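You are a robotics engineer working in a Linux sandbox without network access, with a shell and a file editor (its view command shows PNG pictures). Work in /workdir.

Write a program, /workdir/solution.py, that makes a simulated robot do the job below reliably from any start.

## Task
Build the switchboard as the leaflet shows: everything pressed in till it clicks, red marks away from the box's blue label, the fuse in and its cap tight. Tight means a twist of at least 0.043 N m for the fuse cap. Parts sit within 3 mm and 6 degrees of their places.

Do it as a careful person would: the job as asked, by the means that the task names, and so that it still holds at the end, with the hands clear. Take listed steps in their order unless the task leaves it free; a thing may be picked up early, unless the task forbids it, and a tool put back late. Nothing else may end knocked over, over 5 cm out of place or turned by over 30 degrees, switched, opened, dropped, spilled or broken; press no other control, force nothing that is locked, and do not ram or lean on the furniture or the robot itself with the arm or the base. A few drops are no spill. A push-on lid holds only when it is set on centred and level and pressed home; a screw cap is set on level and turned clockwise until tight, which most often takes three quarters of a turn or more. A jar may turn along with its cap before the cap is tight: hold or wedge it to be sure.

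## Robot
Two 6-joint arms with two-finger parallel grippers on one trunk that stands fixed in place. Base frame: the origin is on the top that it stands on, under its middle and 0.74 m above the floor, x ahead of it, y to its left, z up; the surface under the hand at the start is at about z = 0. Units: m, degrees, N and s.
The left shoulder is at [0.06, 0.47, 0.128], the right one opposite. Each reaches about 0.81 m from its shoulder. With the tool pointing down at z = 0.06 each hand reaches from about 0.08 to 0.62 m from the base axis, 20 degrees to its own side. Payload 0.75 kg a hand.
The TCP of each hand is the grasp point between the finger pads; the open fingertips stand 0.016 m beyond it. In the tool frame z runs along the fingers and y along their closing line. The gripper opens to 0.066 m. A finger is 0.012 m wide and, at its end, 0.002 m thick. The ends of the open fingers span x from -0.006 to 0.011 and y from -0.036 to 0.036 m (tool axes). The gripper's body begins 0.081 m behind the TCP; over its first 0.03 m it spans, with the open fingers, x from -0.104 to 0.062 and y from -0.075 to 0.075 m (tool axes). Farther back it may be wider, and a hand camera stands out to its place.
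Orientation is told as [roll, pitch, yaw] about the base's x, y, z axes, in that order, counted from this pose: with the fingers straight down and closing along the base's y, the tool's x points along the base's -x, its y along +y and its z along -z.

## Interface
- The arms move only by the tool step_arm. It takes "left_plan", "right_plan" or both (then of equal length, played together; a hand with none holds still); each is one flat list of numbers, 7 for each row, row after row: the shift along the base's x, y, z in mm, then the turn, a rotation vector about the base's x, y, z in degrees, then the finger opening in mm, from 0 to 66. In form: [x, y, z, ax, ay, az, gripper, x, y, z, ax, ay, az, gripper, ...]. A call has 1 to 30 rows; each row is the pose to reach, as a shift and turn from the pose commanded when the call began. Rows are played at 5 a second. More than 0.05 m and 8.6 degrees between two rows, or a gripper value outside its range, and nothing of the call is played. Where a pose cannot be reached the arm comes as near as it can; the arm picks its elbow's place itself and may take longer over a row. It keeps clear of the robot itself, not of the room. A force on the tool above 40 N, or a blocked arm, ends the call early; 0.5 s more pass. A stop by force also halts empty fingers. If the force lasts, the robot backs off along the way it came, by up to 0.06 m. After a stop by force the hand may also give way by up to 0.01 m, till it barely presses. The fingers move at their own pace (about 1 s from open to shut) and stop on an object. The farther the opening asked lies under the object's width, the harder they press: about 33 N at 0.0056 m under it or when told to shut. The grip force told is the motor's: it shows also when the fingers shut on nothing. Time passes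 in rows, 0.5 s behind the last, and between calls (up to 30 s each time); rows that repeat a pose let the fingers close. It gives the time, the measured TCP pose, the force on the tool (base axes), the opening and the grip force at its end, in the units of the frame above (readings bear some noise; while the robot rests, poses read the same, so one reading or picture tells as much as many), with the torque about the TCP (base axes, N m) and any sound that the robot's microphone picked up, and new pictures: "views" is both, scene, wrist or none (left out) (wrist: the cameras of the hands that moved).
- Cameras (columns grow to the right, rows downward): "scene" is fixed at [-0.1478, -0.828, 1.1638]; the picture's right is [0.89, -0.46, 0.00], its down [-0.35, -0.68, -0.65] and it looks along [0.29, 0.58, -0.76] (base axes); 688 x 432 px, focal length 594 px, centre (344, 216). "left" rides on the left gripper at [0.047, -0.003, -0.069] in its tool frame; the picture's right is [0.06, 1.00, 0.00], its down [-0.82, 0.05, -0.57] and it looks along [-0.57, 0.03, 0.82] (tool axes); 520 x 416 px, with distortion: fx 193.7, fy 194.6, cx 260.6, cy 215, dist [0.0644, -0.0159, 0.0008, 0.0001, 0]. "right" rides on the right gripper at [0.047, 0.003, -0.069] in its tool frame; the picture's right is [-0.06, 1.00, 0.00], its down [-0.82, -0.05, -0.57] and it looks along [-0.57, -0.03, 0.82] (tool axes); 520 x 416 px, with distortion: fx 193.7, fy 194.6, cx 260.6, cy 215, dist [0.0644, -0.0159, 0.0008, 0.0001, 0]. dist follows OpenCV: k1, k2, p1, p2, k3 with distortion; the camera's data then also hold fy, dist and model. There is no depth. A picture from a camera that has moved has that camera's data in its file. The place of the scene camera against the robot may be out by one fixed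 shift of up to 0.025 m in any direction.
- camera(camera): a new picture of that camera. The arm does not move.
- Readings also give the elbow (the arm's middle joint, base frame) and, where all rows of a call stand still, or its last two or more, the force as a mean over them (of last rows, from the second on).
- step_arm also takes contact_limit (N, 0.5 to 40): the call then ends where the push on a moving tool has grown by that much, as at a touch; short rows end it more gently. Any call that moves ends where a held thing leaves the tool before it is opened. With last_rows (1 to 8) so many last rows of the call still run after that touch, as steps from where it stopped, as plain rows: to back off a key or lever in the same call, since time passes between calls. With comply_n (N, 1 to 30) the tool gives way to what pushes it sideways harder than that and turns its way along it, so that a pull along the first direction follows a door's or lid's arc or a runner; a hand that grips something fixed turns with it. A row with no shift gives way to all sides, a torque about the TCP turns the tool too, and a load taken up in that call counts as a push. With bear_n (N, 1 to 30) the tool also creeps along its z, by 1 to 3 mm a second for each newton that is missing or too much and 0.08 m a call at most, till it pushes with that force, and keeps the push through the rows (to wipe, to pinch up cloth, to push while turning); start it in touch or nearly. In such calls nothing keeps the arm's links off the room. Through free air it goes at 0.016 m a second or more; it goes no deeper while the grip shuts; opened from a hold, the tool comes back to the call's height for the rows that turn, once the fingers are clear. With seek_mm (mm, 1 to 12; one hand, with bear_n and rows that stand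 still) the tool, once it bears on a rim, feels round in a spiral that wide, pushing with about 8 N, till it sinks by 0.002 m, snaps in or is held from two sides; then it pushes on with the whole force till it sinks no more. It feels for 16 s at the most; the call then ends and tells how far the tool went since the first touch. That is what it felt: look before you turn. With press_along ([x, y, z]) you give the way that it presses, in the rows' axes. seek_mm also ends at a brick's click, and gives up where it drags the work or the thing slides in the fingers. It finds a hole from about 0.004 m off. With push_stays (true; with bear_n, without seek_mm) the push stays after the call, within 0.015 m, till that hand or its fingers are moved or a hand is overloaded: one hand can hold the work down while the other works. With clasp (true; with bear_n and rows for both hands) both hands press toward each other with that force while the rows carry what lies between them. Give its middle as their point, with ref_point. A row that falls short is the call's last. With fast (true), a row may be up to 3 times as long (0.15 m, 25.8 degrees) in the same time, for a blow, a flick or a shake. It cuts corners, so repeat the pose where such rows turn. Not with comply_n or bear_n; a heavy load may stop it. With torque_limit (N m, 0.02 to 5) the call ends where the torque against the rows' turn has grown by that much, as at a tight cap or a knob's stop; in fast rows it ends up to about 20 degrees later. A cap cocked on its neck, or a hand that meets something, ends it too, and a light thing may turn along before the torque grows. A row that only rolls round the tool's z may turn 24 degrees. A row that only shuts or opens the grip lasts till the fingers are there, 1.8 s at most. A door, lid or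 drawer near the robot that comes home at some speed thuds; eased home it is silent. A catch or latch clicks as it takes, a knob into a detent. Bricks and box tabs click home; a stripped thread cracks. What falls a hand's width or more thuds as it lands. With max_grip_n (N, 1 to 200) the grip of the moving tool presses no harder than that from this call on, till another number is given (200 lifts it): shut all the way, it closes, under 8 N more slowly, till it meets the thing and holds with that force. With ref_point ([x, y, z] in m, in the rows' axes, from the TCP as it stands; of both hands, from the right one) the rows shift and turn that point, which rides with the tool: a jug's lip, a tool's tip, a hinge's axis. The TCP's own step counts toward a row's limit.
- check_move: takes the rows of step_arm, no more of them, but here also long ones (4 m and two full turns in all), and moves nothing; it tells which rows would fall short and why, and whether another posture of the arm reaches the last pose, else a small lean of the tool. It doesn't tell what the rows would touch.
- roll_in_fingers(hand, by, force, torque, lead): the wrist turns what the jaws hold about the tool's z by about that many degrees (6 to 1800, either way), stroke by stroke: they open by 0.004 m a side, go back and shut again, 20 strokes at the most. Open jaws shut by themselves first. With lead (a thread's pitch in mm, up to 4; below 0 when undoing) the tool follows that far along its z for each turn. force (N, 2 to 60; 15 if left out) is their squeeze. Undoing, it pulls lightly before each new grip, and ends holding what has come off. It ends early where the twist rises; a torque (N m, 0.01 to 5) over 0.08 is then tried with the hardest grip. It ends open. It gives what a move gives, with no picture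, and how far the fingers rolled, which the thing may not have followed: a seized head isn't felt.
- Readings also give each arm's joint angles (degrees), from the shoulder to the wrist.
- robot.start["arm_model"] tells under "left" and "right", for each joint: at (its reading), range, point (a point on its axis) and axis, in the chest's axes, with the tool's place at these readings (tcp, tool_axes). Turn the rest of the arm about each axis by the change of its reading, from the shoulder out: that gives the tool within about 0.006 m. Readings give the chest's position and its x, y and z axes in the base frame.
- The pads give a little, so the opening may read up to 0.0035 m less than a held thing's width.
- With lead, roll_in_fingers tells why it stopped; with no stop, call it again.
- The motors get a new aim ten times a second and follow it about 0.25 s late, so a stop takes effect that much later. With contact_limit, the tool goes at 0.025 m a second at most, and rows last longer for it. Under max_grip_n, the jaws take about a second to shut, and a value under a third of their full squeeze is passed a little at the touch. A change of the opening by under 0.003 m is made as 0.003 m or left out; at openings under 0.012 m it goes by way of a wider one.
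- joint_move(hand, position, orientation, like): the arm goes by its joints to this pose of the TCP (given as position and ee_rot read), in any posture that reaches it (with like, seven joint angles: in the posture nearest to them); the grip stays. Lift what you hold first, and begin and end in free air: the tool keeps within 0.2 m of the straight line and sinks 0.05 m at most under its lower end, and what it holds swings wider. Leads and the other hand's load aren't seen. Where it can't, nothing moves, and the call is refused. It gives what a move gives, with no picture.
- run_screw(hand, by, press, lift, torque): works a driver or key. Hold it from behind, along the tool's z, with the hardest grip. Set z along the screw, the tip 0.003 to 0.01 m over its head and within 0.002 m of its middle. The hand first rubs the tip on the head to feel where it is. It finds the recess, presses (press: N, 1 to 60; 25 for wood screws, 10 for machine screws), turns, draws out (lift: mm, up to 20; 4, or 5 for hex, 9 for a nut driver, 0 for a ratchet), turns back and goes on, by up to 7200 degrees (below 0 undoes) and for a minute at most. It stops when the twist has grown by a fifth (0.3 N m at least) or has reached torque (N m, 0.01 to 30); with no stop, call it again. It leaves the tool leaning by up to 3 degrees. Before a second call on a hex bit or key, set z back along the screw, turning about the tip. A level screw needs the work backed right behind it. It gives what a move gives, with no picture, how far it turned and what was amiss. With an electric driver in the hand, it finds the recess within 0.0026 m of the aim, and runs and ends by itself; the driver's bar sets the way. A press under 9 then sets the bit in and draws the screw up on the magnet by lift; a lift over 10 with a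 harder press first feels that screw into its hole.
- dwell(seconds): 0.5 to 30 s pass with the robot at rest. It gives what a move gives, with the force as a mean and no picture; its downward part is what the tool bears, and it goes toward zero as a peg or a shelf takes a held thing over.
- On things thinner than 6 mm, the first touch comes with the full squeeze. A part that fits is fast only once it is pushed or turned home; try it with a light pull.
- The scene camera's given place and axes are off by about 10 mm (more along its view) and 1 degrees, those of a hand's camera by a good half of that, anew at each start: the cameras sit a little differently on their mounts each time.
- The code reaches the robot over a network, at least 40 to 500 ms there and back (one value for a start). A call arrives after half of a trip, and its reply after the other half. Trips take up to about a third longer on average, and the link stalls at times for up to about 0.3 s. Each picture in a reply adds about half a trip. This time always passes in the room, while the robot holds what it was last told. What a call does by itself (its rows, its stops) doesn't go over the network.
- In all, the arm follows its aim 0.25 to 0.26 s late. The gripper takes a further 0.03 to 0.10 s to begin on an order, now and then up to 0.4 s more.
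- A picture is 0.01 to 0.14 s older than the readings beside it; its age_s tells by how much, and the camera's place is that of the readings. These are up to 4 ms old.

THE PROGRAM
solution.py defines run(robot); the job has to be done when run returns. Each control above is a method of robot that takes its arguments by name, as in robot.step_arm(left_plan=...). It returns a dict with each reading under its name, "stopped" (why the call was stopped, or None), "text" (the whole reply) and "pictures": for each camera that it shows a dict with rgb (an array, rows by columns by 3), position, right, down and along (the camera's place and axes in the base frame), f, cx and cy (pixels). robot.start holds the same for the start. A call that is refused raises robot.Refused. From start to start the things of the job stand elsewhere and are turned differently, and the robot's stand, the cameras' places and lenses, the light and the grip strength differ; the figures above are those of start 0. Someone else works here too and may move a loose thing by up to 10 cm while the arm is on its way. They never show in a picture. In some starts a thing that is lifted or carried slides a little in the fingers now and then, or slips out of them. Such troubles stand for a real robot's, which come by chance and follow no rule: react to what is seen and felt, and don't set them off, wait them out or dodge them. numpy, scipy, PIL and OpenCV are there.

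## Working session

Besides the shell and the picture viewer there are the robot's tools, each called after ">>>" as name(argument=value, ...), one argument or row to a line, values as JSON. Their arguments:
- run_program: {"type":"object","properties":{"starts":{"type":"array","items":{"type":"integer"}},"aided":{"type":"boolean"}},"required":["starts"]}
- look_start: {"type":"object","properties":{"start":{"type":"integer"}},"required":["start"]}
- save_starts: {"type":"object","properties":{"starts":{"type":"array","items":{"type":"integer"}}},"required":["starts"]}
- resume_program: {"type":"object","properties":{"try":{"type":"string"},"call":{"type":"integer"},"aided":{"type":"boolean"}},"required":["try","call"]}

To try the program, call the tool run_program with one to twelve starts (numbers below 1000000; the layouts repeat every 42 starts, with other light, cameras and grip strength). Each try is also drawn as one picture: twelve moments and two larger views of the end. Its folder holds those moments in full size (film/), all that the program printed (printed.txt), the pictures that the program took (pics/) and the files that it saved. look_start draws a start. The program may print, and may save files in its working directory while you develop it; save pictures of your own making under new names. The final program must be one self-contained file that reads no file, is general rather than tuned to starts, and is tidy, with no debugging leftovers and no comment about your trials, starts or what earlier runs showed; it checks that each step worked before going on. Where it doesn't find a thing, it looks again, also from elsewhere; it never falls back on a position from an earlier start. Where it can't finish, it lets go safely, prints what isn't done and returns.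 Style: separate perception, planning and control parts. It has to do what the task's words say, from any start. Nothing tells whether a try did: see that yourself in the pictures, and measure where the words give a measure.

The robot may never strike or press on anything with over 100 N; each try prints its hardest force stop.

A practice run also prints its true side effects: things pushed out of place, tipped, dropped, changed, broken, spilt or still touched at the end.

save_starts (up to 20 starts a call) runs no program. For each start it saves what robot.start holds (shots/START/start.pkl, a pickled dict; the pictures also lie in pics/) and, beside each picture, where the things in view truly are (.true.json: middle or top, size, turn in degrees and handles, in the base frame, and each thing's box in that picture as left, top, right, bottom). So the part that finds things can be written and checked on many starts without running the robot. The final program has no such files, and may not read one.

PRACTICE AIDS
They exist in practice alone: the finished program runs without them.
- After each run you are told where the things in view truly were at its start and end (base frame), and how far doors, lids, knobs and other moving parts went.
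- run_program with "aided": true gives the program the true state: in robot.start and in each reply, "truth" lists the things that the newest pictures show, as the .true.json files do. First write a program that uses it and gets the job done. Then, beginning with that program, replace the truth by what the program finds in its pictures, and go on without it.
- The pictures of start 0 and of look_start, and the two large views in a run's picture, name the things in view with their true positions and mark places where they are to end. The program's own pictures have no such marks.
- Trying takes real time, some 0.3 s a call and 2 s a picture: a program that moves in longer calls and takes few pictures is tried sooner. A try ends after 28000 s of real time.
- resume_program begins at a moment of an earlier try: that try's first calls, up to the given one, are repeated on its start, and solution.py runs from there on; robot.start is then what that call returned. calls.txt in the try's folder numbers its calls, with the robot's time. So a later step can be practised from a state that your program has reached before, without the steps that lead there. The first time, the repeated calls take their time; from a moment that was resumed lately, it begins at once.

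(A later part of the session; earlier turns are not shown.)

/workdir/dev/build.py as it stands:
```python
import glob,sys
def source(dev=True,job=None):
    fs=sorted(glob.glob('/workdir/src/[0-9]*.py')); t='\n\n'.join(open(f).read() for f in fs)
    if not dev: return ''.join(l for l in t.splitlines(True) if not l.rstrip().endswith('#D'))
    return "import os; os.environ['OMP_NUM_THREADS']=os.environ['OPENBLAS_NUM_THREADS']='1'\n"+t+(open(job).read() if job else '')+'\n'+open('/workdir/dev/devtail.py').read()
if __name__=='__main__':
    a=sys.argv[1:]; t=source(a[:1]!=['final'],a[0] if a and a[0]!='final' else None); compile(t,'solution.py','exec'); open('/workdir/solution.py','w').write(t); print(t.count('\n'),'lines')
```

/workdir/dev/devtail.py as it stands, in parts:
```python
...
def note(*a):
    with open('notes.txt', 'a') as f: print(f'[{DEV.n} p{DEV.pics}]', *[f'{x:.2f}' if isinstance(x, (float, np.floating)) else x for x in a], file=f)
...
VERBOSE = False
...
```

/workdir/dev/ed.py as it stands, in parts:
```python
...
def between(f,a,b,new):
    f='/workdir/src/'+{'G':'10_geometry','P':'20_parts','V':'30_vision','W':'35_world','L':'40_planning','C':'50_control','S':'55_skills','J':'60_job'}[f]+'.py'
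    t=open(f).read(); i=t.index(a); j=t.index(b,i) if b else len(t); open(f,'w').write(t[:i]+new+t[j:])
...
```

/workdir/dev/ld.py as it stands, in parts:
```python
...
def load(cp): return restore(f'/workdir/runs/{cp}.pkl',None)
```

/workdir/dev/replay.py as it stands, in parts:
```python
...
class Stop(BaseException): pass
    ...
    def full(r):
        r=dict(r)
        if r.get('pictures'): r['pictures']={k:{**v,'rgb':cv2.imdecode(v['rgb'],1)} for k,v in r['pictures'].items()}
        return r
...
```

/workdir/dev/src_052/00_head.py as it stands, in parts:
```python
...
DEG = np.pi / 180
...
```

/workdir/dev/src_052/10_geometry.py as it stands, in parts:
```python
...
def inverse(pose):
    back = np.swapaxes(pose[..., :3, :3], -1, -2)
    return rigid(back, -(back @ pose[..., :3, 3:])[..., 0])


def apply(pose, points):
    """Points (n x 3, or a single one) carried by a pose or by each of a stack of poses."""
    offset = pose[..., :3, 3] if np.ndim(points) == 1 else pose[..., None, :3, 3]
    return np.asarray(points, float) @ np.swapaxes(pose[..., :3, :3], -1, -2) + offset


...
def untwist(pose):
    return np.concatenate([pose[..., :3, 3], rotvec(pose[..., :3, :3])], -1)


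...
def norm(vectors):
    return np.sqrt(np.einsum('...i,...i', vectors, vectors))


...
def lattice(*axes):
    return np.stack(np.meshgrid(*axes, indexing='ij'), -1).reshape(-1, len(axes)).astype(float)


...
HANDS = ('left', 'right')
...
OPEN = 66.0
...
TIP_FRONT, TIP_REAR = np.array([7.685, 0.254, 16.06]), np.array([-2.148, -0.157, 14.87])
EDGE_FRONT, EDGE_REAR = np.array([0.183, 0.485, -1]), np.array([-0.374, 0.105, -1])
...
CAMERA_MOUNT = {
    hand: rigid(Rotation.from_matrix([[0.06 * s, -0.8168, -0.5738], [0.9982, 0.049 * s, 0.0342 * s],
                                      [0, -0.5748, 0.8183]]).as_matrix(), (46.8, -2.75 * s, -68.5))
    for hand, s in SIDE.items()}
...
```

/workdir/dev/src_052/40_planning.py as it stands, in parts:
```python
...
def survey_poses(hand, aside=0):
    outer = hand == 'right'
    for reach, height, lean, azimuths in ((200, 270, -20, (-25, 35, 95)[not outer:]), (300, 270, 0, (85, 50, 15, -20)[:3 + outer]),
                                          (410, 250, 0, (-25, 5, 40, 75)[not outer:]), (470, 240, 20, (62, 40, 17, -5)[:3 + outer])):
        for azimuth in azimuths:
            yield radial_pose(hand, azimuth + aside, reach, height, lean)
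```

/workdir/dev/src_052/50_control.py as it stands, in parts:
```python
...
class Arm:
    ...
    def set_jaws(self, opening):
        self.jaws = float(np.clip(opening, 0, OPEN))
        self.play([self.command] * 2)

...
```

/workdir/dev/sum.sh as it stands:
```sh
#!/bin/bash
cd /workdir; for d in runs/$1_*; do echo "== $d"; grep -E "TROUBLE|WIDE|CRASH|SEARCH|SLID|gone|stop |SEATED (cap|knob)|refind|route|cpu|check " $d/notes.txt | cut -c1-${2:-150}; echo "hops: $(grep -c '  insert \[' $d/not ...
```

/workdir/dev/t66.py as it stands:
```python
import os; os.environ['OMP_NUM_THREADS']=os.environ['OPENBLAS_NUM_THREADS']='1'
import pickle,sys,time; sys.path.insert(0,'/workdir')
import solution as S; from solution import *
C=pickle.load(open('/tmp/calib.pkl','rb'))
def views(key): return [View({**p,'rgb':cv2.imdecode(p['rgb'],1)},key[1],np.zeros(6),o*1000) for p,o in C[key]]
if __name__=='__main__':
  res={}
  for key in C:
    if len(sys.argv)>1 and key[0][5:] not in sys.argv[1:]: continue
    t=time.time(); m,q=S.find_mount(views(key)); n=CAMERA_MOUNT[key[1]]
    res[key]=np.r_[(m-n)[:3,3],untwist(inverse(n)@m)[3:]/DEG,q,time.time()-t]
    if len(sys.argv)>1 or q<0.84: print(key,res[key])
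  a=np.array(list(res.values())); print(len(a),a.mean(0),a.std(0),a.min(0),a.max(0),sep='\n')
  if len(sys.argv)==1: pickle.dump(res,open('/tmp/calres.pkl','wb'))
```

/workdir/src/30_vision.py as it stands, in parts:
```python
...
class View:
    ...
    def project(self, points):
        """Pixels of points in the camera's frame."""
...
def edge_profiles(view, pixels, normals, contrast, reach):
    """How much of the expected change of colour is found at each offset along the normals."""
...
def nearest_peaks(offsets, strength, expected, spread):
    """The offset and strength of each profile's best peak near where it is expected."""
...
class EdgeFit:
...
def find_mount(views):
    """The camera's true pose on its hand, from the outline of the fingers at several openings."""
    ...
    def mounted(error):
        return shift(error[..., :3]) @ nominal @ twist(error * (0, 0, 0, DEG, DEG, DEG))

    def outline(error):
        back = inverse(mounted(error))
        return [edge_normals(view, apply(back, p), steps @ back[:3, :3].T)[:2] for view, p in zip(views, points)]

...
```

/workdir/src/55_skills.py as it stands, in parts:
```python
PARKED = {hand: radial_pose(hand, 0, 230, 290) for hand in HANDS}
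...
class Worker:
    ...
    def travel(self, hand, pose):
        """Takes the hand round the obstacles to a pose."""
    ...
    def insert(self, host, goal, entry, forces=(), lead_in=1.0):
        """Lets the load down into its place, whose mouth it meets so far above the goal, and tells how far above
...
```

```bash
cd /workdir; dev/e <<'E'
between(V,"    tries = np.pad(lattice(*[np.arange(-20, 21, 2)]","def match_template",'''    def refined(error):
        for reach in (4, 3, 2, 1.5):
            marks = []
            for view, (pixels, normals) in zip(views, outline(error)):
                found, height = nearest_peaks(*edge_profiles(view, pixels, normals, np.full((len(pixels), 3), 50.0), 8), 0, reach)
                marks.append((pixels + found[:, None] * normals, normals, np.clip(height / 0.3, 0, 1)))

            def misses(trial):
                return np.concatenate([((pixels - mark) * normals).sum(1) * weight
                                       for (pixels, _), (mark, normals, weight) in zip(outline(trial), marks)]
                                      + [trial / (10, 10, 10, 1.2, 1.2, 1.2)])
            result = least_squares(misses, error, loss='cauchy', f_scale=0.15 * reach, max_nfev=12)
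            error = result.x
        sharp = np.concatenate([weight for _, _, weight in marks]) > 0.5
        return np.mean(sharp & (np.abs(result.fun[:-6]) < 0.6)), mounted(error)

    tries = np.pad(lattice(*[np.arange(-20, 21, 2)] * 3), ((0, 0), (0, 3)))
    worth, fits = np.zeros(len(tries)), []
    for view, p, (_, normals) in zip(views, points, outline(np.zeros(6))):
        light = np.minimum(np.log(cv2.GaussianBlur(view.image.mean(2), (0, 0), 2.5)), np.log(90))
        pixels = view.project(apply(inverse(mounted(tries)), p[::2]))
        outer, inner = (cv2.remap(light, (pixels + s * normals[::2]).astype(np.float32), None, cv2.INTER_LINEAR,
                                  borderMode=cv2.BORDER_REPLICATE) for s in (4, -4))
        worth += (outer - inner).sum(1)
    for _ in range(8):
        start = tries[worth.argmax()]
        fits.append(refined(start))
        note('   mount try', start[:3], worth.max(), fits[-1][0]) if VERBOSE else 0  #D
        worth[norm(tries - start) < 4.5] = -np.inf
    return max(fits, key=lambda fit: fit[0])


''')
sub(V,'''"""The camera's true pose on its hand, from the outline of the fingers at several openings."""''','''"""The camera's true pose on its hand, from the fingers' outline at several openings, as (share that fits, pose)."""''')
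between(S,"    def survey(self):","        views = []\n        for hand in HANDS[::-1]",'''    def calibrate(self, hand):
        """Finds how a camera sits on its hand, in front of other backgrounds too if the fingers don't show well."""
        arm, fits = self.arms[hand], []
        for place in (None, PARKED[hand], *survey_poses(hand)[:3]):
            if place is not None:
                self.travel(hand, place)
            views = []
            for opening in (22, 44, OPEN):
                arm.set_jaws(opening)
                views.append(arm.view())
            fits.append(find_mount(views))
            note(hand, 'mount', (fits[-1][1] - CAMERA_MOUNT[hand])[:3, 3], fits[-1][0])  #D
            if fits[-1][0] > 0.8:
                break
        self.world.mounts[hand] = max(fits, key=lambda fit: fit[0])[1]

    def survey(self):
        for hand in HANDS:
            self.calibrate(hand)
            self.travel(hand, PARKED[hand])
''')
E
python dev/build.py; sed -i 's/m,q=S.find_mount/q,m=S.find_mount/' dev/t66.py; cat > /tmp/a.py <<'E'
import sys; sys.path.insert(0,'/workdir/dev')
from t66 import *
S.VERBOSE=True; S.note=print
q,m=find_mount(views(('start358','left'))); print(q,(m-CAMERA_MOUNT['left'])[:3,3])
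E
python /tmp/a.py; grep -n "def survey_poses" -A12 src/40_pl*
```

```text
2755 lines
   mount try [ -6.  -4. -12.] 98.70678994462548 0.41944444444444445
   mount try [-4. -4. -2.] 95.29440046643913 0.7666666666666667
   mount try [ -4.  -4. -18.] 93.03054448470344 0.4111111111111111
   mount try [-8. -4. -6.] 86.90431458556392 0.4083333333333333
   mount try [-6. -4.  4.] 83.4759456805539 0.7666666666666667
   mount try [-2. -4. -8.] 80.27612481691898 0.7666666666666667
   mount try [-2. -4.  8.] 78.43797089430075 0.46111111111111114
   mount try [-8. -4. 10.] 76.45699417735902 0.4722222222222222
0.7666666666666667 [-2.71 -5.55 -7.62]
445:def survey_poses(hand, aside=0):
446-    outer = hand == 'right'
447-    for reach, height, lean, azimuths in ((200, 270, -20, (-25, 35, 95)[not outer:]), (300, 270, 0, (85, 50, 15, -20)[:3 + outer]),
448-                                          (410, 250, 0, (-25, 5, 40, 75)[not outer:]), (470, 240, 20, (62, 40, 17, -5)[:3 + outer])):
449-        for azimuth in azimuths:
450-            yield radial_pose(hand, azimuth + aside, reach, height, lean)
```

```bash
cd /workdir; cat > /tmp/a.py <<'E'
import sys; sys.path.insert(0,'/workdir/dev')
from t66 import *
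V=views(('start358','left'))
q,m=find_mount(V); print(q,(m-CAMERA_MOUNT['left'])[:3,3],untwist(inverse(CAMERA_MOUNT['left'])@m)[3:]/DEG)
out=[]
for v in V:
    img=cv2.resize((255*np.clip(v.image[:,:,::-1]/160,0,1)**.6).astype(np.uint8),None,fx=3,fy=3,interpolation=cv2.INTER_CUBIC)
    pts=np.array([TIP_FRONT+EDGE_FRONT*b for b in range(0,32,2)]+[TIP_REAR+EDGE_REAR*b for b in range(0,45,2)])
    pts=np.concatenate([(pts+v.opening/2*Y)*(1,s,1) for s in (1,-1)])
    for p in v.project(apply(inverse(m),pts)): cv2.circle(img,tuple(int(x) for x in ((p+.5)*3-.5)*8),10,(0,255,255),-1,cv2.LINE_AA,3)
    out.append(img[450:900,300:1260])
cv2.imwrite('/workdir/m1.png',np.vstack(out))
E
python /tmp/a.py; python dev/t66.py; python - <<'E'
import pickle,numpy as np
a=pickle.load(open('/tmp/calres0.pkl','rb')); b=pickle.load(open('/tmp/calres.pkl','rb'))
d={k:np.abs(a[k]-b[k])[:3].max() for k in a}
for k in sorted(d,key=d.get)[-6:]: print(k,a[k].round(2),b[k].round(2))
E
```

```text
0.7666666666666667 [-2.71 -5.55 -7.62] [-0.34  0.45  0.5 ]
('start358', 'left') [-2.71 -5.55 -7.62 -0.34  0.45  0.5   0.77  0.69]
('start232', 'left') [ 1.73 -1.79 -6.39 -0.32  0.41  0.    0.82  0.66]
('start3', 'left') [ 3.13 -0.44 -9.47 -0.55  0.01 -0.12  0.84  0.62]
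196
[-0.8   0.43 -0.93  0.01  0.03  0.07  0.94  0.61]
[4.69 3.29 5.61 0.34 0.39 0.35 0.04 0.05]
[-11.67  -9.25 -15.88  -0.92  -1.06  -0.93   0.77   0.51]
[15.36 10.02 15.48  0.94  0.98  1.08  1.    0.73]
('start230', 'right') [-1.93 -0.12 -4.43 -0.15  0.03  0.69  0.92  0.18] [-1.93 -0.12 -4.42 -0.15  0.03  0.69  0.92  0.62]
('start16', 'right') [ 0.46  3.84 -5.74 -0.15  0.14  0.4   0.93  0.19] [ 0.46  3.84 -5.75 -0.14  0.14  0.4   0.93  0.64]
('start356', 'right') [ -0.19   0.15 -13.04  -0.07   0.2   -0.5    0.92   0.18] [ -0.19   0.16 -13.04  -0.07   0.19  -0.5    0.92   0.59]
('start311', 'left') [-2.33  4.95  2.91  0.03  0.22 -0.51  0.94  0.18] [-2.33  4.95  2.9   0.03  0.22 -0.51  0.95  0.65]
('start201', 'left') [ 3.86  2.64  3.6  -0.07  0.34 -0.42  0.87  0.19] [ 3.86  2.65  3.61 -0.08  0.33 -0.42  0.88  0.67]
('start358', 'left') [ -9.07   0.35 -23.73   3.28  -2.73   0.77   0.42   0.22] [-2.71 -5.55 -7.62 -0.34  0.45  0.5   0.77  0.69]
```

View /workdir/m1.png

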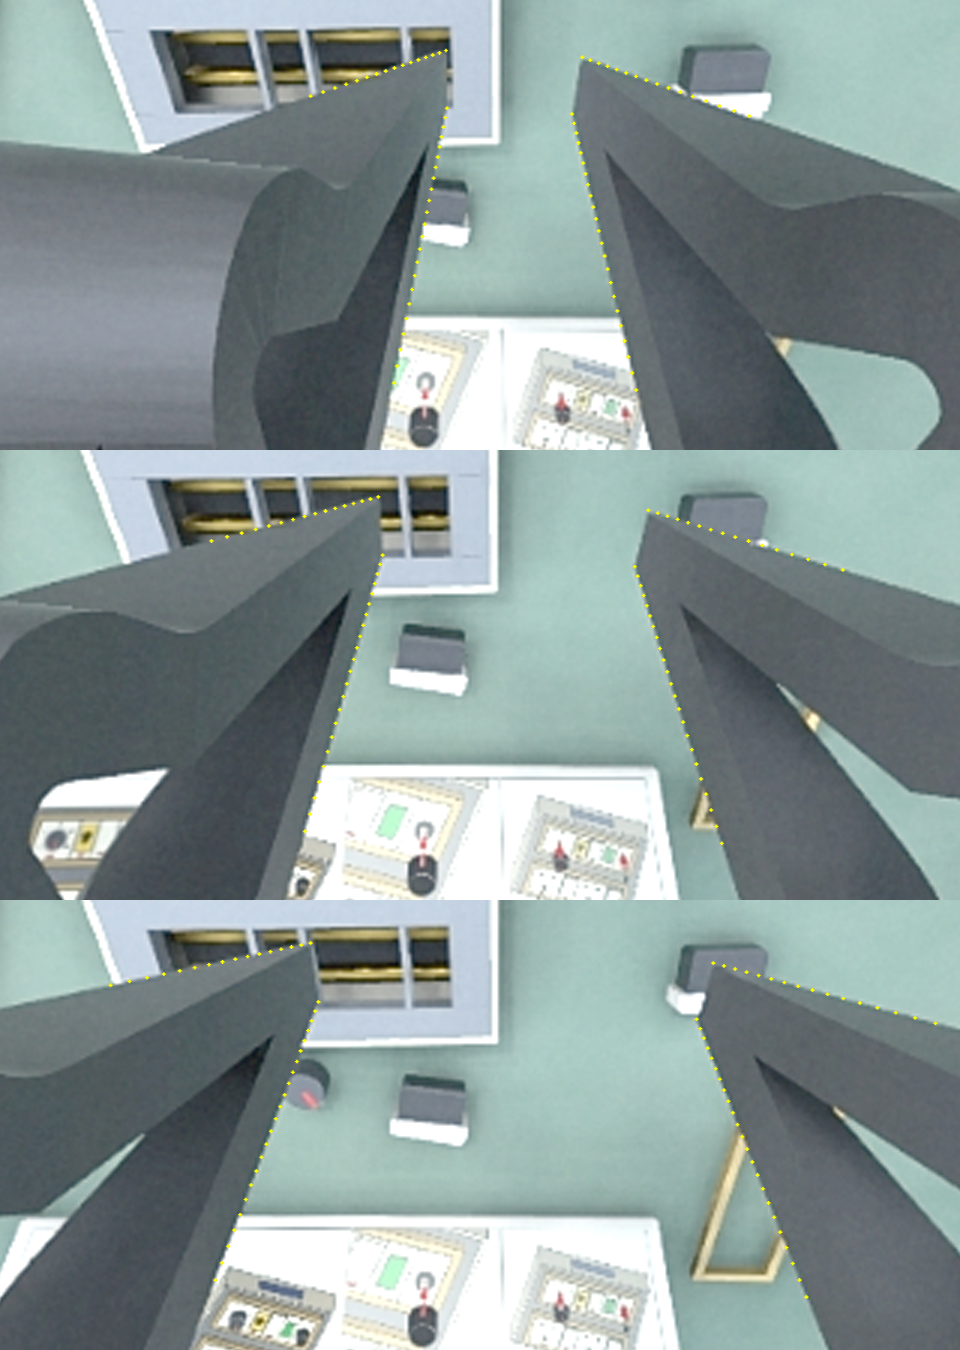

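```bash
cd /workdir; dev/e <<'E'
sub(S,"if fits[-1][0] > 0.8:","if fits[-1][0] > 0.85:")
E
for s in 353 354; do echo == $s; awk '/DROP fuse \[/{f=1} f{print}' runs/053_start$s/notes.txt | grep -v "route\|check \|cpu\|measure\|mark" | cut -c1-170 | head -34; done; dev/sum.sh 053 150 | grep "==\|start\|TROUBLE\|DROP\|SEATED fuse" | head -90
```

```text
== 353
[764 p165] DROP fuse [299.  -4.  93.] in box [-71. -32.  93.]
[767 p165] TROUBLE the fuse slipped out of the fingers
[767 p165]   SEARCH fuse [293.44  12.6    0.  ] [[568.0, 226.0, 22.0], [286.0, 196.0, 19.0], [-44.0, 196.0, 15.0], [245.0, 106.0, 12.0], [158.0, 98.0, 12.0], [571.0, -54.
[779 p168]   FALLEN? fuse 3 0.71 0.73 middle [298.48  -4.35  64.84] tilt 2.62
[799 p172]   FALLEN? fuse 7 0.73 0.77 middle [298.56  -3.98  64.66] tilt 1.67
[799 p172]    SLID fuse True 0.61 0.81 [ -1.23  -2.23  -0.2  -19.85  16.    -0.32]
[820 p175]   FALLEN? fuse 7 0.72 0.72 middle [298.76  -4.16  63.84] tilt 1.09
[836 p179]   FALLEN? fuse 7 0.71 0.75 middle [298.48  -3.91  64.72] tilt 2.60
[836 p179]    SLID fuse True 0.58 0.76 [ 0.13 -2.85  0.22 -5.49  0.13 -0.65]
[836 p179]   plan fuse 6.02 [('l', 0, 6, 0.0), ('l', 1, 0, 0.0)] 2 2
[838 p180]    SLID fuse True 0.58 0.76 [-0.62  2.22 -1.82  4.58  0.88  0.25]
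[838 p180]   take fuse 16 True [-0.72  0.7  -0.2   0.56  1.12  0.  ]
[840 p181]   take fuse 0 True [-0.78  2.68 -0.12  4.74  1.6  -0.04]
[845 p181]   grip [-0.34 -0.19 -0.5 ] opening 4.60 6
[847 p182]   held [-0.34  0.   -0.5   0.    0.    0.  ]
[847 p182]   plan fuse 0.00 [('l', 1, 0, 0.0)] 1 1
[851 p184]   align [-0.23  0.85  1.23  0.11  0.14  0.04] [ 0.   -0.04 -0.01 -0.    0.   -0.  ] False
[863 p184]   insert [0. 0. 0.] [-0.67 -0.02  0.96  0.32  0.21 -0.09]
[863 p184]   inserted [-0.67 -0.02  0.96  0.32  0.21 -0.09]
[887 p195] TROUBLE the fuse is not where it was left
[887 p195]   SEARCH fuse [290.84   9.84   0.  ] [[568.0, 226.0, 22.0], [286.0, 196.0, 19.0], [-44.0, 196.0, 15.0], [245.0, 106.0, 12.0], [158.0, 98.0, 12.0], [571.0, -54.
[900 p198]   FALLEN? fuse 3 0.12 0.12 middle [265.59 -83.7   55.41] tilt 36.61
[915 p201]   FALLEN? fuse 6 0.03 0.20 middle [299.72 -41.99  11.65] tilt 70.51
[1025 p238]   FALLEN? fuse 7 0.14 0.55 middle [226.57  74.25  56.84] tilt 59.65
[1041 p242]   FALLEN? fuse 7 0.08 0.38 middle [224.51  75.82  63.25] tilt 20.37
[1056 p245]   FALLEN? fuse 7 0.00 0.14 middle [ 1.75 57.34 35.48] tilt 90.36
[1069 p248]   FALLEN? fuse 7 0.44 0.21 middle [662.21 249.    12.36] tilt 62.06
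[1079 p251]   FALLEN? fuse 7 0.01 0.18 middle [251.44  91.26   3.33] tilt 90.26
[1099 p254]   FALLEN? fuse 7 0.18 0.14 middle [ 63.39 -28.93  15.12] tilt 35.20
[1110 p257]   FALLEN? fuse 7 0.16 0.22 middle [ 61.93 -25.19  18.34] tilt 28.14
[1122 p260]   FALLEN? fuse 7 0.00 0.23 middle [ 568.54 -163.76   16.16] tilt 10.65
[1137 p263]   FALLEN? fuse 7 0.07 0.09 middle [186.25  -5.28  53.21] tilt 89.43
[1198 p289]   SEARCH fuse [290.84   9.84   0.  ] [[255.0, 99.0, 13.0], [-45.0, 87.0, 22.0], [-46.0, 198.0, 14.0], [159.0, 98.0, 12.0], [568.0, 226.0, 22.0], [597.0, -109.
[1210 p292]   FALLEN? fuse 3 0.06 0.19 middle [222.41  73.87  52.35] tilt 88.86
== 354
[813 p178] DROP fuse [361. -29. 138.] in box [ 29. -27. 138.]
[816 p178] TROUBLE the fuse slipped out of the fingers
[816 p178]   SEARCH fuse [355.04  19.55   0.  ] [[565.0, -59.0, 17.0], [561.0, 1.0, 15.0], [213.0, -105.0, 19.0], [436.0, -557.0, 22.0], [611.0, -63.0, 22.0], [560.0, -10
[830 p181]   FALLEN? fuse 3 1.47 0.89 middle [385.38 -52.91  48.31] tilt 107.52
[847 p185]   FALLEN? fuse 7 1.16 0.81 middle [385.47 -52.71  47.96] tilt 110.27
[849 p185]   plan fuse 40.46 [('r', 0, 6, 3.3), ('r', 2, 15, 0.1), ('l', 2, 44, 5.1), ('l', 1, 44, 12.0)] 22 4
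[852 p186]   take fuse 16 True [ 0.08 -0.01 -0.03  0.04  0.18 -0.  ]
[854 p187]   take fuse 0 True [ 0.12 -0.06 -0.04 -0.06  0.22  0.  ]
[856 p187]   grip [-0.3  -0.86  1.06] opening 0.00 6
[859 p188] TROUBLE the grip on the fuse is wrong
[859 p188]   plan fuse 15.00 [('r', 0, 49, 2.0), ('r', 1, 22, 3.0)] 2 2
[861 p189]    SLID fuse True 0.59 0.81 [  6.63  -4.02   0.57  -7.43 -14.56   1.75]
[861 p189]   take fuse 16 True [  6.47  -3.86   0.03  -7.51 -14.31   0.02]
[861 p189] TROUBLE no way was found to move the fuse
[861 p189]   SEARCH fuse [385.54 -75.05   0.  ] [[564.0, -57.0, 17.0], [561.0, 1.0, 15.0], [213.0, -105.0, 19.0], [436.0, -557.0, 22.0], [611.0, -63.0, 22.0], [560.0, -10
[869 p192]   FALLEN? fuse 3 1.70 0.87 middle [390.49 -55.28  43.2 ] tilt 88.60
[884 p196]   FALLEN? fuse 7 1.42 0.85 middle [390.69 -55.28  43.29] tilt 92.26
[884 p196]    SLID fuse True 0.63 0.97 [ 6.58  4.22  3.7   3.03  3.76 -1.1 ]
[884 p196] TROUBLE no way was found to move the fuse
[884 p196]   SEARCH fuse [393.67 -41.34   0.  ] [[564.0, -57.0, 17.0], [561.0, 1.0, 15.0], [213.0, -105.0, 19.0], [436.0, -557.0, 22.0], [611.0, -63.0, 22.0], [560.0, -10
[894 p199]   FALLEN? fuse 3 2.16 0.83 middle [389.95 -58.35  43.53] tilt 93.87
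[908 p203]   FALLEN? fuse 7 1.62 0.88 middle [389.72 -59.08  43.45] tilt 90.09
[908 p203]    SLID fuse True 0.80 0.95 [-0.8   0.31  0.45  3.93 -6.2  -0.53]
[908 p203]    SLID fuse True 0.71 0.87 [ 6.07  1.2  -0.75  0.79  0.71 -0.82]
[908 p203]    SLID fuse True 0.52 0.90 [ 2.42 -0.5   0.28  1.09  5.34  1.1 ]
[908 p203] TROUBLE no way was found to move the fuse
[908 p203]   SEARCH fuse [392.97 -41.57   0.  ] [[562.0, -10.0, 19.0], [566.0, -65.0, 19.0], [213.0, -105.0, 19.0], [436.0, -557.0, 22.0], [133.0, -59.0, 12.0], [569.0, 2
[918 p206]   FALLEN? fuse 3 2.16 0.83 middle [389.9  -58.59  42.84] tilt 86.40
[933 p210]   FALLEN? fuse 7 1.69 0.86 middle [389.86 -57.05  43.59] tilt 98.16
[933 p210]    SLID fuse True 0.47 0.79 [ 3.74 -0.02 -0.47 -0.15  4.01 -0.42]
[933 p210] TROUBLE no way was found to move the fuse
[933 p210]   SEARCH fuse [386.69 -72.76   0.  ] [[562.0, -10.0, 19.0], [566.0, -65.0, 19.0], [213.0, -105.0, 19.0], [436.0, -557.0, 22.0], [133.0, -59.0, 12.0], [569.0, 2
[942 p213]   FALLEN? fuse 3 1.75 0.86 middle [390.13 -56.78  43.24] tilt 91.60
[955 p217]   FALLEN? fuse 7 1.43 0.89 middle [390.15 -56.49  43.21] tilt 90.01
== runs/053_start350
[832 p179] TROUBLE the fuse slipped out of the fingers
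[865 p187] TROUBLE the grip on the fuse is wrong
[871 p189] TROUBLE the hand could not get down to the fuse
[951 p211] TROUBLE the fuse cap slipped out of the fingers
== runs/053_start351
[411 p103] TROUBLE the pilot light is not where or what it seemed
[742 p171] TROUBLE the fuse slipped out of the fingers
[762 p179] TROUBLE the fuse is not where or what it seemed
[777 p184] TROUBLE the fuse is not where or what it seemed
[795 p191] TROUBLE the fuse is not clearly seen
[799 p192] TROUBLE the fuse is not where or what it seemed
[807 p195] TROUBLE the fuse is not clearly seen
[811 p196] TROUBLE the fuse is not where or what it seemed
[832 p204] TROUBLE the fuse is not where or what it seemed
[850 p211] TROUBLE the fuse is not clearly seen
[854 p212] TROUBLE the fuse is not clearly seen
[929 p236] TROUBLE the fuse cap slipped out of the fingers
== runs/053_start352
[91 p33] TROUBLE the switch is not where or what it seemed
[764 p175] TROUBLE the knob slipped out of the fingers
[781 p178] TROUBLE the knob is not clearly seen
[820 p187] TROUBLE the fuse slipped out of the fingers
[857 p197] TROUBLE the grip on the fuse is wrong
== runs/053_start353
[619 p135] TROUBLE the regulator is not where or what it seemed
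[767 p165] TROUBLE the fuse slipped out of the fingers
[887 p195] TROUBLE the fuse is not where it was left
[1541 p387] TROUBLE no fuse was found
[2210 p571] TROUBLE no fuse was found
== runs/053_start354
[774 p169] TROUBLE the knob is not where or what it seemed
[816 p178] TROUBLE the fuse slipped out of the fingers
[859 p188] TROUBLE the grip on the fuse is wrong
[861 p189] TROUBLE no way was found to move the fuse
[884 p196] TROUBLE no way was found to move the fuse
[908 p203] TROUBLE no way was found to move the fuse
[933 p210] TROUBLE no way was found to move the fuse
[955 p217] TROUBLE no way was found to move the fuse
[978 p224] TROUBLE no way was found to move the fuse
[1006 p231] TROUBLE no way was found to move the fuse
[1032 p238] TROUBLE no way was found to move the fuse
[1056 p245] TROUBLE no way was found to move the fuse
[1081 p252] TROUBLE no way was found to move the fuse
== runs/053_start355
[905 p193] TROUBLE the fuse slipped out of the fingers
[969 p209] TROUBLE the fuse cap slipped out of the fingers
== runs/053_start356
[818 p177] TROUBLE the fuse slipped out of the fingers
[859 p187] TROUBLE the grip on the fuse is wrong
[862 p188] TROUBLE the fuse is not clearly seen
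[964 p214] TROUBLE the fuse cap slipped out of the fingers
== runs/053_start357
[793 p166] TROUBLE the knob slipped out of the fingers
[839 p176] TROUBLE the fuse slipped out of the fingers
== runs/053_start358
[105 p39] TROUBLE the switch is not where or what it seemed
[226 p64] TROUBLE the grip on the switch is wrong
[230 p65] TROUBLE the switch is not clearly seen
[243 p69] TROUBLE the grip on the switch is wrong
[254 p72] TROUBLE the grip on the switch is wrong
[268 p76] TROUBLE the grip on the switch is wrong
[278 p79] TROUBLE the grip on the switch is wrong
[292 p83] TROUBLE the grip on the switch is wrong
[306 p87] TROUBLE the grip on the switch is wrong
[318 p91] TROUBLE the grip on the switch is wrong
[328 p94] TROUBLE the grip on the switch is wrong
[340 p98] TROUBLE the grip on the switch is wrong
[350 p101] TROUBLE the grip on the switch is wrong
== runs/053_start359
[734 p162] TROUBLE the knob slipped out of the fingers
[784 p172] TROUBLE the fuse slipped out of the fingers
[851 p193] TROUBLE the fuse is not where it was left
[889 p203] TROUBLE the grip on the fuse is wrong
[900 p206] TROUBLE the grip on the fuse is wrong
[952 p216] TROUBLE the grip on the fuse is wrong
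```

```bash
cd /workdir; dev/n 053_start353 863 887 170 | grep -v "route\|check " | head -30; dev/n 053_start359 825 851 170 | grep  "fuse\|insert" | head; dev/zoom 053_start353 170 90 200 866 869 873 877 881 885
```

```text
[863 p184]   insert [0. 0. 0.] [-0.67 -0.02  0.96  0.32  0.21 -0.09]
[863 p184]   inserted [-0.67 -0.02  0.96  0.32  0.21 -0.09]
[875 p189]    measure fuse False score 0.24 len 57 in 0.80 shown 0.57 d [-0.26 -0.12  0.38 -0.12 -0.59  0.  ]
[880 p191]    measure fuse False score 0.35 len 52 in 0.87 shown 0.55 d [ 0.29  0.1  -0.64 -0.41  0.08  0.01]
[883 p193]    measure fuse False score 0.39 len 26 in 0.91 shown 0.62 d [-0.06  0.05 -0.49 -0.01 -0.51 -0.02]
[830 p185]    measure fuse False score 0.35 len 69 in 0.78 shown 0.59 d [ 0.14 -0.05  0.79  0.17  0.61  0.01]
[836 p187]    measure fuse False score 0.28 len 70 in 0.90 shown 0.60 d [-0.23  0.18  1.26  0.48 -0.17 -0.01]
[841 p189]    measure fuse False score 0.41 len 51 in 0.91 shown 0.56 d [-0.07  0.06 -0.03 -0.1  -0.27  0.  ]
[846 p191]    measure fuse False score 0.38 len 16 in 0.76 shown 0.89 d [-0.12 -0.03  0.    0.1  -0.5  -0.01]
```

View /workdir/m1.png

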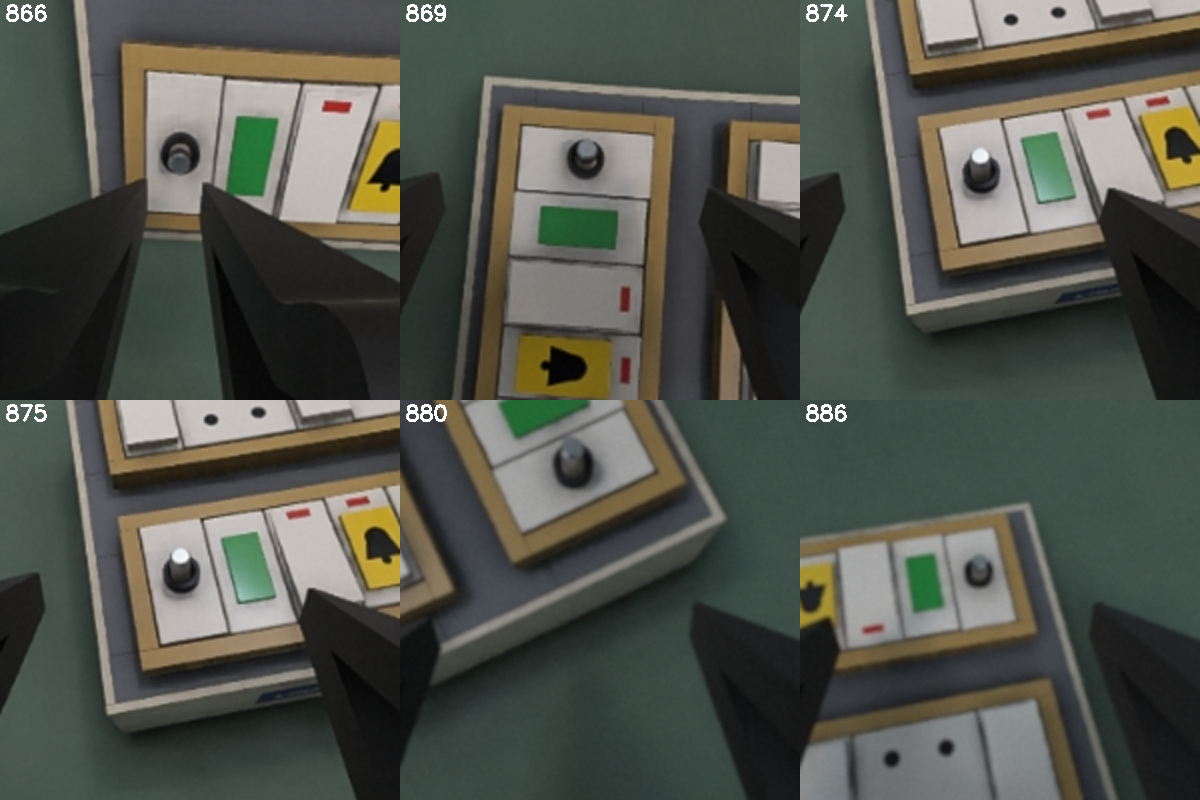

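```bash
cd /workdir; for s in 351 350 352 356; do echo == $s; awk '/DROP fuse \[/{f=1} f{print} /SEATED fuse/{exit}' runs/053_start$s/notes.txt | grep -v "route\|check \|cpu\|mark\|SEARCH\|held\|insert\|align\|HOVER" | grep "fuse\|grip"| cut -c1-130 | head -44; done
```

```text
== 351
[739 p171] DROP fuse [ 384. -351.   69.] in box [-247.  -99.   69.]
[742 p171] TROUBLE the fuse slipped out of the fingers
[749 p174]   FALLEN? fuse 3 0.48 0.95 middle [ 384.22 -350.6    16.53] tilt 3.33
[756 p177]   adopt? fuse True [ 388. -344.    3.] score 0.94 in 0.62 around 1.00 shown 1.00 0
[756 p177]   plan fuse 27.07 [('r', 0, 44, 5.1), ('r', 1, 44, 12.0)] 17 2
[759 p178]    SLID fuse True 0.63 0.82 [  0.71   0.6   -0.36   3.98 -13.55   1.66]
[759 p178]   take fuse 16 True [  0.82   0.94  -0.32   3.94 -13.31   0.  ]
[759 p178]   plan fuse 13.88 [('r', 0, 46, 2.6), ('r', 1, 29, 5.3)] 2 2
[762 p179]    measure fuse False score 0.31 len 47 in 0.22 shown 1.00 d [-2.85 -0.46 -1.93  1.25  1.41 -0.02]
[762 p179]   gone fuse [ 378.11 -356.89    2.14]
[762 p179]   take fuse 16 False [ 0.04 -0.   -0.02  0.    0.01  0.  ]
[762 p179] TROUBLE the fuse is not where or what it seemed
[771 p182]   adopt? fuse True [ 397. -353.    2.] score 0.65 in 0.74 around 1.00 shown 1.00 0
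[771 p182]   plan fuse 27.10 [('r', 0, 44, 5.1), ('r', 1, 44, 12.0)] 17 2
[774 p183]    measure fuse False score 0.38 len 69 in 0.60 shown 1.00 d [-0.5  -0.14  1.23  0.89  0.62 -0.01]
[774 p183]   take fuse 16 True [-0.07  2.83  1.2   6.02  0.23  0.  ]
[776 p184]    measure fuse False score 0.37 len 71 in 0.22 shown 1.00 d [-0.08  0.14 -0.25 -0.07 -0.4  -0.  ]
[776 p184]   gone fuse [ 410.89 -358.09    3.07]
[776 p184]   take fuse 0 False [-0.08  2.72  1.11  6.01  0.24  0.  ]
[777 p184] TROUBLE the fuse is not where or what it seemed
[785 p187]   FALLEN? fuse 3 0.75 0.93 middle [ 383.97 -349.86   16.81] tilt 2.56
[792 p190]   adopt? fuse True [ 373. -343.    2.] score 0.76 in 0.56 around 0.99 shown 1.00 0
[792 p190]   plan fuse 27.08 [('r', 0, 44, 5.1), ('r', 1, 44, 12.0)] 17 2
[795 p191]    measure fuse False score 0.38 len 72 in 0.79 shown 1.00 d [-0.72  0.34 -0.72 -0.62 -0.81  0.01]
[795 p191]    measure fuse False score 0.27 len 118 in 0.53 shown 1.00 d [-0.03 -0.45 -1.66 -8.04  0.31 -0.02]
[795 p191]   take fuse 16 False [ 0.    0.14 -0.18 -0.05  0.01 -0.  ]
[795 p191] TROUBLE the fuse is not clearly seen
[796 p191]   plan fuse 27.16 [('r', 0, 45, 5.2), ('r', 1, 44, 12.0)] 17 4
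[799 p192]    measure fuse False score 0.17 len 72 in 0.16 shown 1.00 d [-0.6   1.06 -1.83  2.27 -0.16 -0.  ]
[799 p192]   gone fuse [ 387.2  -351.18    2.99]
[799 p192]   take fuse 16 False [ 0.   -0.01 -0.    0.    0.   -0.  ]
[799 p192] TROUBLE the fuse is not where or what it seemed
[804 p194]   adopt? fuse True [ 375. -341.    2.] score 0.61 in 0.70 around 0.99 shown 1.00 0
[804 p194]   plan fuse 27.09 [('r', 0, 44, 5.1), ('r', 1, 44, 12.0)] 17 2
[807 p195]    measure fuse False score 0.38 len 71 in 0.68 shown 1.00 d [ 0.06  0.59 -0.12 -0.18 -0.07  0.05]
[807 p195]    measure fuse False score 0.47 len 72 in 0.59 shown 1.00 d [-0.41 -0.01 -1.55 -3.56 -0.33  0.  ]
[807 p195]   take fuse 16 False [ 0.    0.05 -0.12 -0.01  0.01 -0.  ]
[807 p195] TROUBLE the fuse is not clearly seen
[808 p195]   plan fuse 27.18 [('r', 0, 45, 5.2), ('r', 1, 44, 12.0)] 17 4
[811 p196]    measure fuse False score 0.27 len 71 in 0.12 shown 1.00 d [-0.63 -0.78 -1.66  3.7  -0.17 -0.04]
[811 p196]   gone fuse [ 386.87 -352.49    2.99]
[811 p196]   take fuse 16 False [-0.    0.02  0.03  0.   -0.    0.  ]
[811 p196] TROUBLE the fuse is not where or what it seemed
[819 p199]   FALLEN? fuse 3 0.68 0.97 middle [ 384.03 -350.44   15.94] tilt 1.14
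== 350
[829 p179] DROP fuse [312. -92.  91.] in box [-67. -32.  91.]
[832 p179] TROUBLE the fuse slipped out of the fingers
[841 p182]   FALLEN? fuse 3 0.16 0.44 middle [350.26  12.49  63.42] tilt 18.06
[850 p184]   adopt? fuse True [ 250. -209.    1.] score 0.87 in 0.82 around 0.99 shown 1.00 0
[852 p184]   plan fuse 37.07 [('r', 0, 0, 0.0), ('r', 5, 0, 0.0), ('r', 5, 45, 5.1), ('r', 1, 44, 12.0)] 22 4
[857 p185]   take fuse 16 True [ 0.08  0.46 -0.98  0.56  0.22 -0.  ]
[859 p186]   take fuse 0 True [ 0.06  0.72 -0.83  0.84  0.32 -0.  ]
[862 p186]   grip [ 1.22  0.53 -0.02] opening 0.00 6
[865 p187]    SLID fuse True 0.91 1.00 [-0.71 -0.46  0.06  0.99  4.36 -0.02]
[865 p187] TROUBLE the grip on the fuse is wrong
[866 p187]   plan fuse 28.96 [('r', 0, 31, 2.7), ('r', 1, 52, 16.3)] 17 2
[868 p188]   take fuse 16 True [ 1.06 -0.17  0.02  0.03 -2.72  0.  ]
[870 p189]   take fuse 0 True [ 1.45 -0.38  0.11 -0.06 -3.19 -0.  ]
[871 p189] TROUBLE the hand could not get down to the fuse
[874 p190]   adopt? fuse True [ 251. -207.    2.] score 0.75 in 0.85 around 0.97 shown 1.00 0
[877 p190]   plan fuse 37.07 [('r', 0, 0, 0.0), ('r', 5, 0, 0.0), ('r', 5, 45, 5.1), ('r', 1, 44, 12.0)] 22 6
[879 p191]    SLID fuse True 0.77 0.99 [-0.72 -1.9   0.84 -4.24  5.12 -0.18]
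[879 p191]   take fuse 16 True [-0.15 -1.84  1.01 -4.07  4.75 -0.  ]
[881 p192]   take fuse 0 True [ 1.26 -1.71  1.02 -4.78  3.88  0.06]
[883 p192]   grip [-0.7  -0.56  0.43] opening 4.70 6
[887 p193]   plan fuse 27.07 [('r', 5, 0, 0.0), ('r', 5, 45, 5.1), ('r', 1, 44, 12.0)] 21 3
[896 p195]   plan fuse 27.42 [('r', 0, 44, 5.5), ('r', 1, 44, 12.0)] 22 2
[899 p196]   take fuse 16 True [ 0.12 -0.21 -0.02  0.19  0.17  0.  ]
[901 p197]   take fuse 0 True [ 0.15 -0.24 -0.05 -0.03  0.24  0.  ]
[903 p197]   grip [-0.08  0.72 -0.28] opening 4.70 6
[905 p198]   plan fuse 11.96 [('r', 1, 44, 12.0)] 1 1
[934 p206]    measure fuse False score 0.38 len 51 in 0.70 shown 0.57 d [ 0.08 -0.1   0.2   0.48  0.02  0.  ]
[939 p208]   SEATED fuse 3 [-0.12 -0.13 -0.92  0.16 -0.18  0.  ]
== 352
[817 p187] DROP fuse [297.  39. 134.] in box [ 14.  -7. 134.]
[820 p187] TROUBLE the fuse slipped out of the fingers
[831 p190]   FALLEN? fuse 3 0.27 0.39 middle [357.91  67.66  51.82] tilt 91.47
[844 p194]   FALLEN? fuse 7 0.25 0.81 middle [359.29  66.5   52.88] tilt 90.20
[844 p194]    SLID fuse True 0.65 0.83 [-6.63  1.15  3.04  4.58 14.87 -0.87]
[844 p194]    SLID fuse True 0.65 1.00 [ 0.92  1.13  0.26 -2.01  2.1  -0.71]
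[844 p194]    measure fuse False score 0.37 len 96 in 0.94 shown 1.00 d [ 1.04  1.07  0.26 -1.23  1.94 -0.8 ]
[844 p194]    measure fuse False score 0.00 len 0 in 0.00 shown 0.00 d [0. 0. 0. 0. 0. 0.]
[844 p194]   plan fuse 31.25 [('r', 0, 32, 4.9), ('r', 1, 52, 16.3)] 22 2
[849 p195]   take fuse 16 True [-2.72  1.92 -1.2   3.1   0.91 -0.  ]
[851 p196]   take fuse 0 True [-2.38  2.   -0.89  3.11  0.94 -0.  ]
[854 p196]   grip [ 0.01 -0.53 -0.09] opening 0.00 6
[857 p197] TROUBLE the grip on the fuse is wrong
[857 p197]   plan fuse 20.42 [('r', 0, 54, 5.1), ('r', 1, 29, 5.3)] 2 2
[860 p198]   take fuse 16 True [ 0.98  0.27  1.37  0.08 -0.53  0.  ]
[862 p199]   take fuse 0 True [ 1.01  0.26  1.49  0.06 -0.52 -0.  ]
[865 p199]   grip [-0.56 -0.05 -0.45] opening 4.70 6
[867 p200]   plan fuse 5.32 [('r', 1, 29, 5.3)] 1 1
[892 p205]    measure fuse False score 0.38 len 29 in 0.78 shown 0.64 d [ 0.12 -0.24 -0.41  0.75  0.4   0.  ]
[901 p209]    measure fuse False score 0.39 len 57 in 0.73 shown 0.57 d [ 0.1  -0.18  1.8   0.48 -1.21  0.01]
[907 p211]    measure fuse False score 0.32 len 41 in 0.72 shown 0.55 d [ 0.12  0.18  0.66  0.21  0.41 -0.01]
[911 p213]   SEATED fuse 5 [ 0.1  -0.04  0.64  0.07  0.16 -0.  ]
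== 356
[815 p177] DROP fuse [ 387. -229.  128.] in box [-14. -25. 128.]
[818 p177] TROUBLE the fuse slipped out of the fingers
[832 p180]    measure fuse cap False score 0.44 len 107 in 1.00 shown 1.00 d [ 0.39 -1.01 -1.04  0.25 -1.1   0.01]
[832 p180]    measure fuse cap False score 0.44 len 105 in 1.00 shown 1.00 d [ 0.16 -0.19  0.13  0.05 -1.28  0.01]
[832 p180]   FALLEN? fuse 3 1.40 0.85 middle [ 413.02 -228.63   51.01] tilt 87.59
[846 p184]   FALLEN? fuse 7 1.73 0.70 middle [ 413.28 -228.71   51.37] tilt 90.97
[846 p184]    SLID fuse True 0.26 0.94 [-0.32  0.39  0.57  1.51  1.58 -0.62]
[846 p184]    measure fuse False score 0.39 len 72 in 0.99 shown 1.00 d [-0.21  0.08  0.53  2.16  1.82 -0.67]
[846 p184]    SLID fuse True 0.10 0.73 [-1.14  4.62  2.47 -2.58  8.7  -3.03]
[846 p184]    measure fuse False score 0.33 len 137 in 0.39 shown 1.00 d [ 2.05 -0.02  2.44 -0.64 -0.4  -0.01]
[846 p184]   plan fuse 19.56 [('r', 0, 50, 1.3), ('r', 1, 37, 8.3)] 2 2
[852 p185]   take fuse 16 True [-3.8  -1.81 -3.35 -2.35  5.41 -0.  ]
[854 p186]   take fuse 0 True [-5.96 -1.99 -3.59 -1.63 10.64 -0.14]
[856 p186]   grip [ 0.25 -0.02 -0.41] opening 0.00 6
[859 p187] TROUBLE the grip on the fuse is wrong
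[859 p187]   plan fuse 15.47 [('r', 0, 55, 2.5), ('r', 1, 22, 3.0)] 2 2
[862 p188]    measure fuse False score 0.41 len 79 in 0.94 shown 1.00 d [ 1.12 -0.94 -0.36 -0.94 -2.37 -0.02]
[862 p188]    measure fuse False score 0.38 len 81 in 0.94 shown 1.00 d [ 0.99 -1.01 -0.75 -0.9  -1.15  0.  ]
[862 p188]   take fuse 16 False [-0.02 -0.03 -0.01 -0.   -0.    0.  ]
[862 p188] TROUBLE the fuse is not clearly seen
[873 p191]   FALLEN? fuse 3 1.73 0.73 middle [ 413.01 -228.6    50.48] tilt 89.65
[895 p195]   FALLEN? fuse 7 1.94 0.79 middle [ 414.28 -228.6    51.34] tilt 90.14
[895 p195]    SLID fuse True 0.46 0.91 [ 2.61 -2.89 -0.3  -3.14  8.63 -0.47]
[895 p195]   plan fuse 23.06 [('r', 0, 50, 4.7), ('r', 1, 37, 8.3)] 16 2
[898 p196]   take fuse 16 True [-0.35  0.24  0.01  0.21  0.41  0.  ]
[900 p197]   take fuse 0 True [-0.46  0.32 -0.    0.42  0.84  0.  ]
[903 p197]   grip [ 0.03  0.21 -0.57] opening 4.60 6
[905 p198]   plan fuse 8.32 [('r', 1, 37, 8.3)] 1 1
[926 p203]    measure fuse False score 0.41 len 32 in 0.77 shown 0.63 d [-0.05 -0.02 -0.08  0.02 -0.06  0.  ]
[933 p205]    measure fuse False score 0.37 len 68 in 0.74 shown 0.54 d [ 0.2   0.07  0.49 -0.03 -0.07 -0.02]
[938 p207]    measure fuse False score 0.34 len 42 in 0.91 shown 0.52 d [ 0.06  0.08 -0.72 -0.32 -0.46  0.  ]
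[948 p211]   SEATED fuse 5 [-0.06 -0.09  1.28  0.16 -0.02 -0.  ]
```

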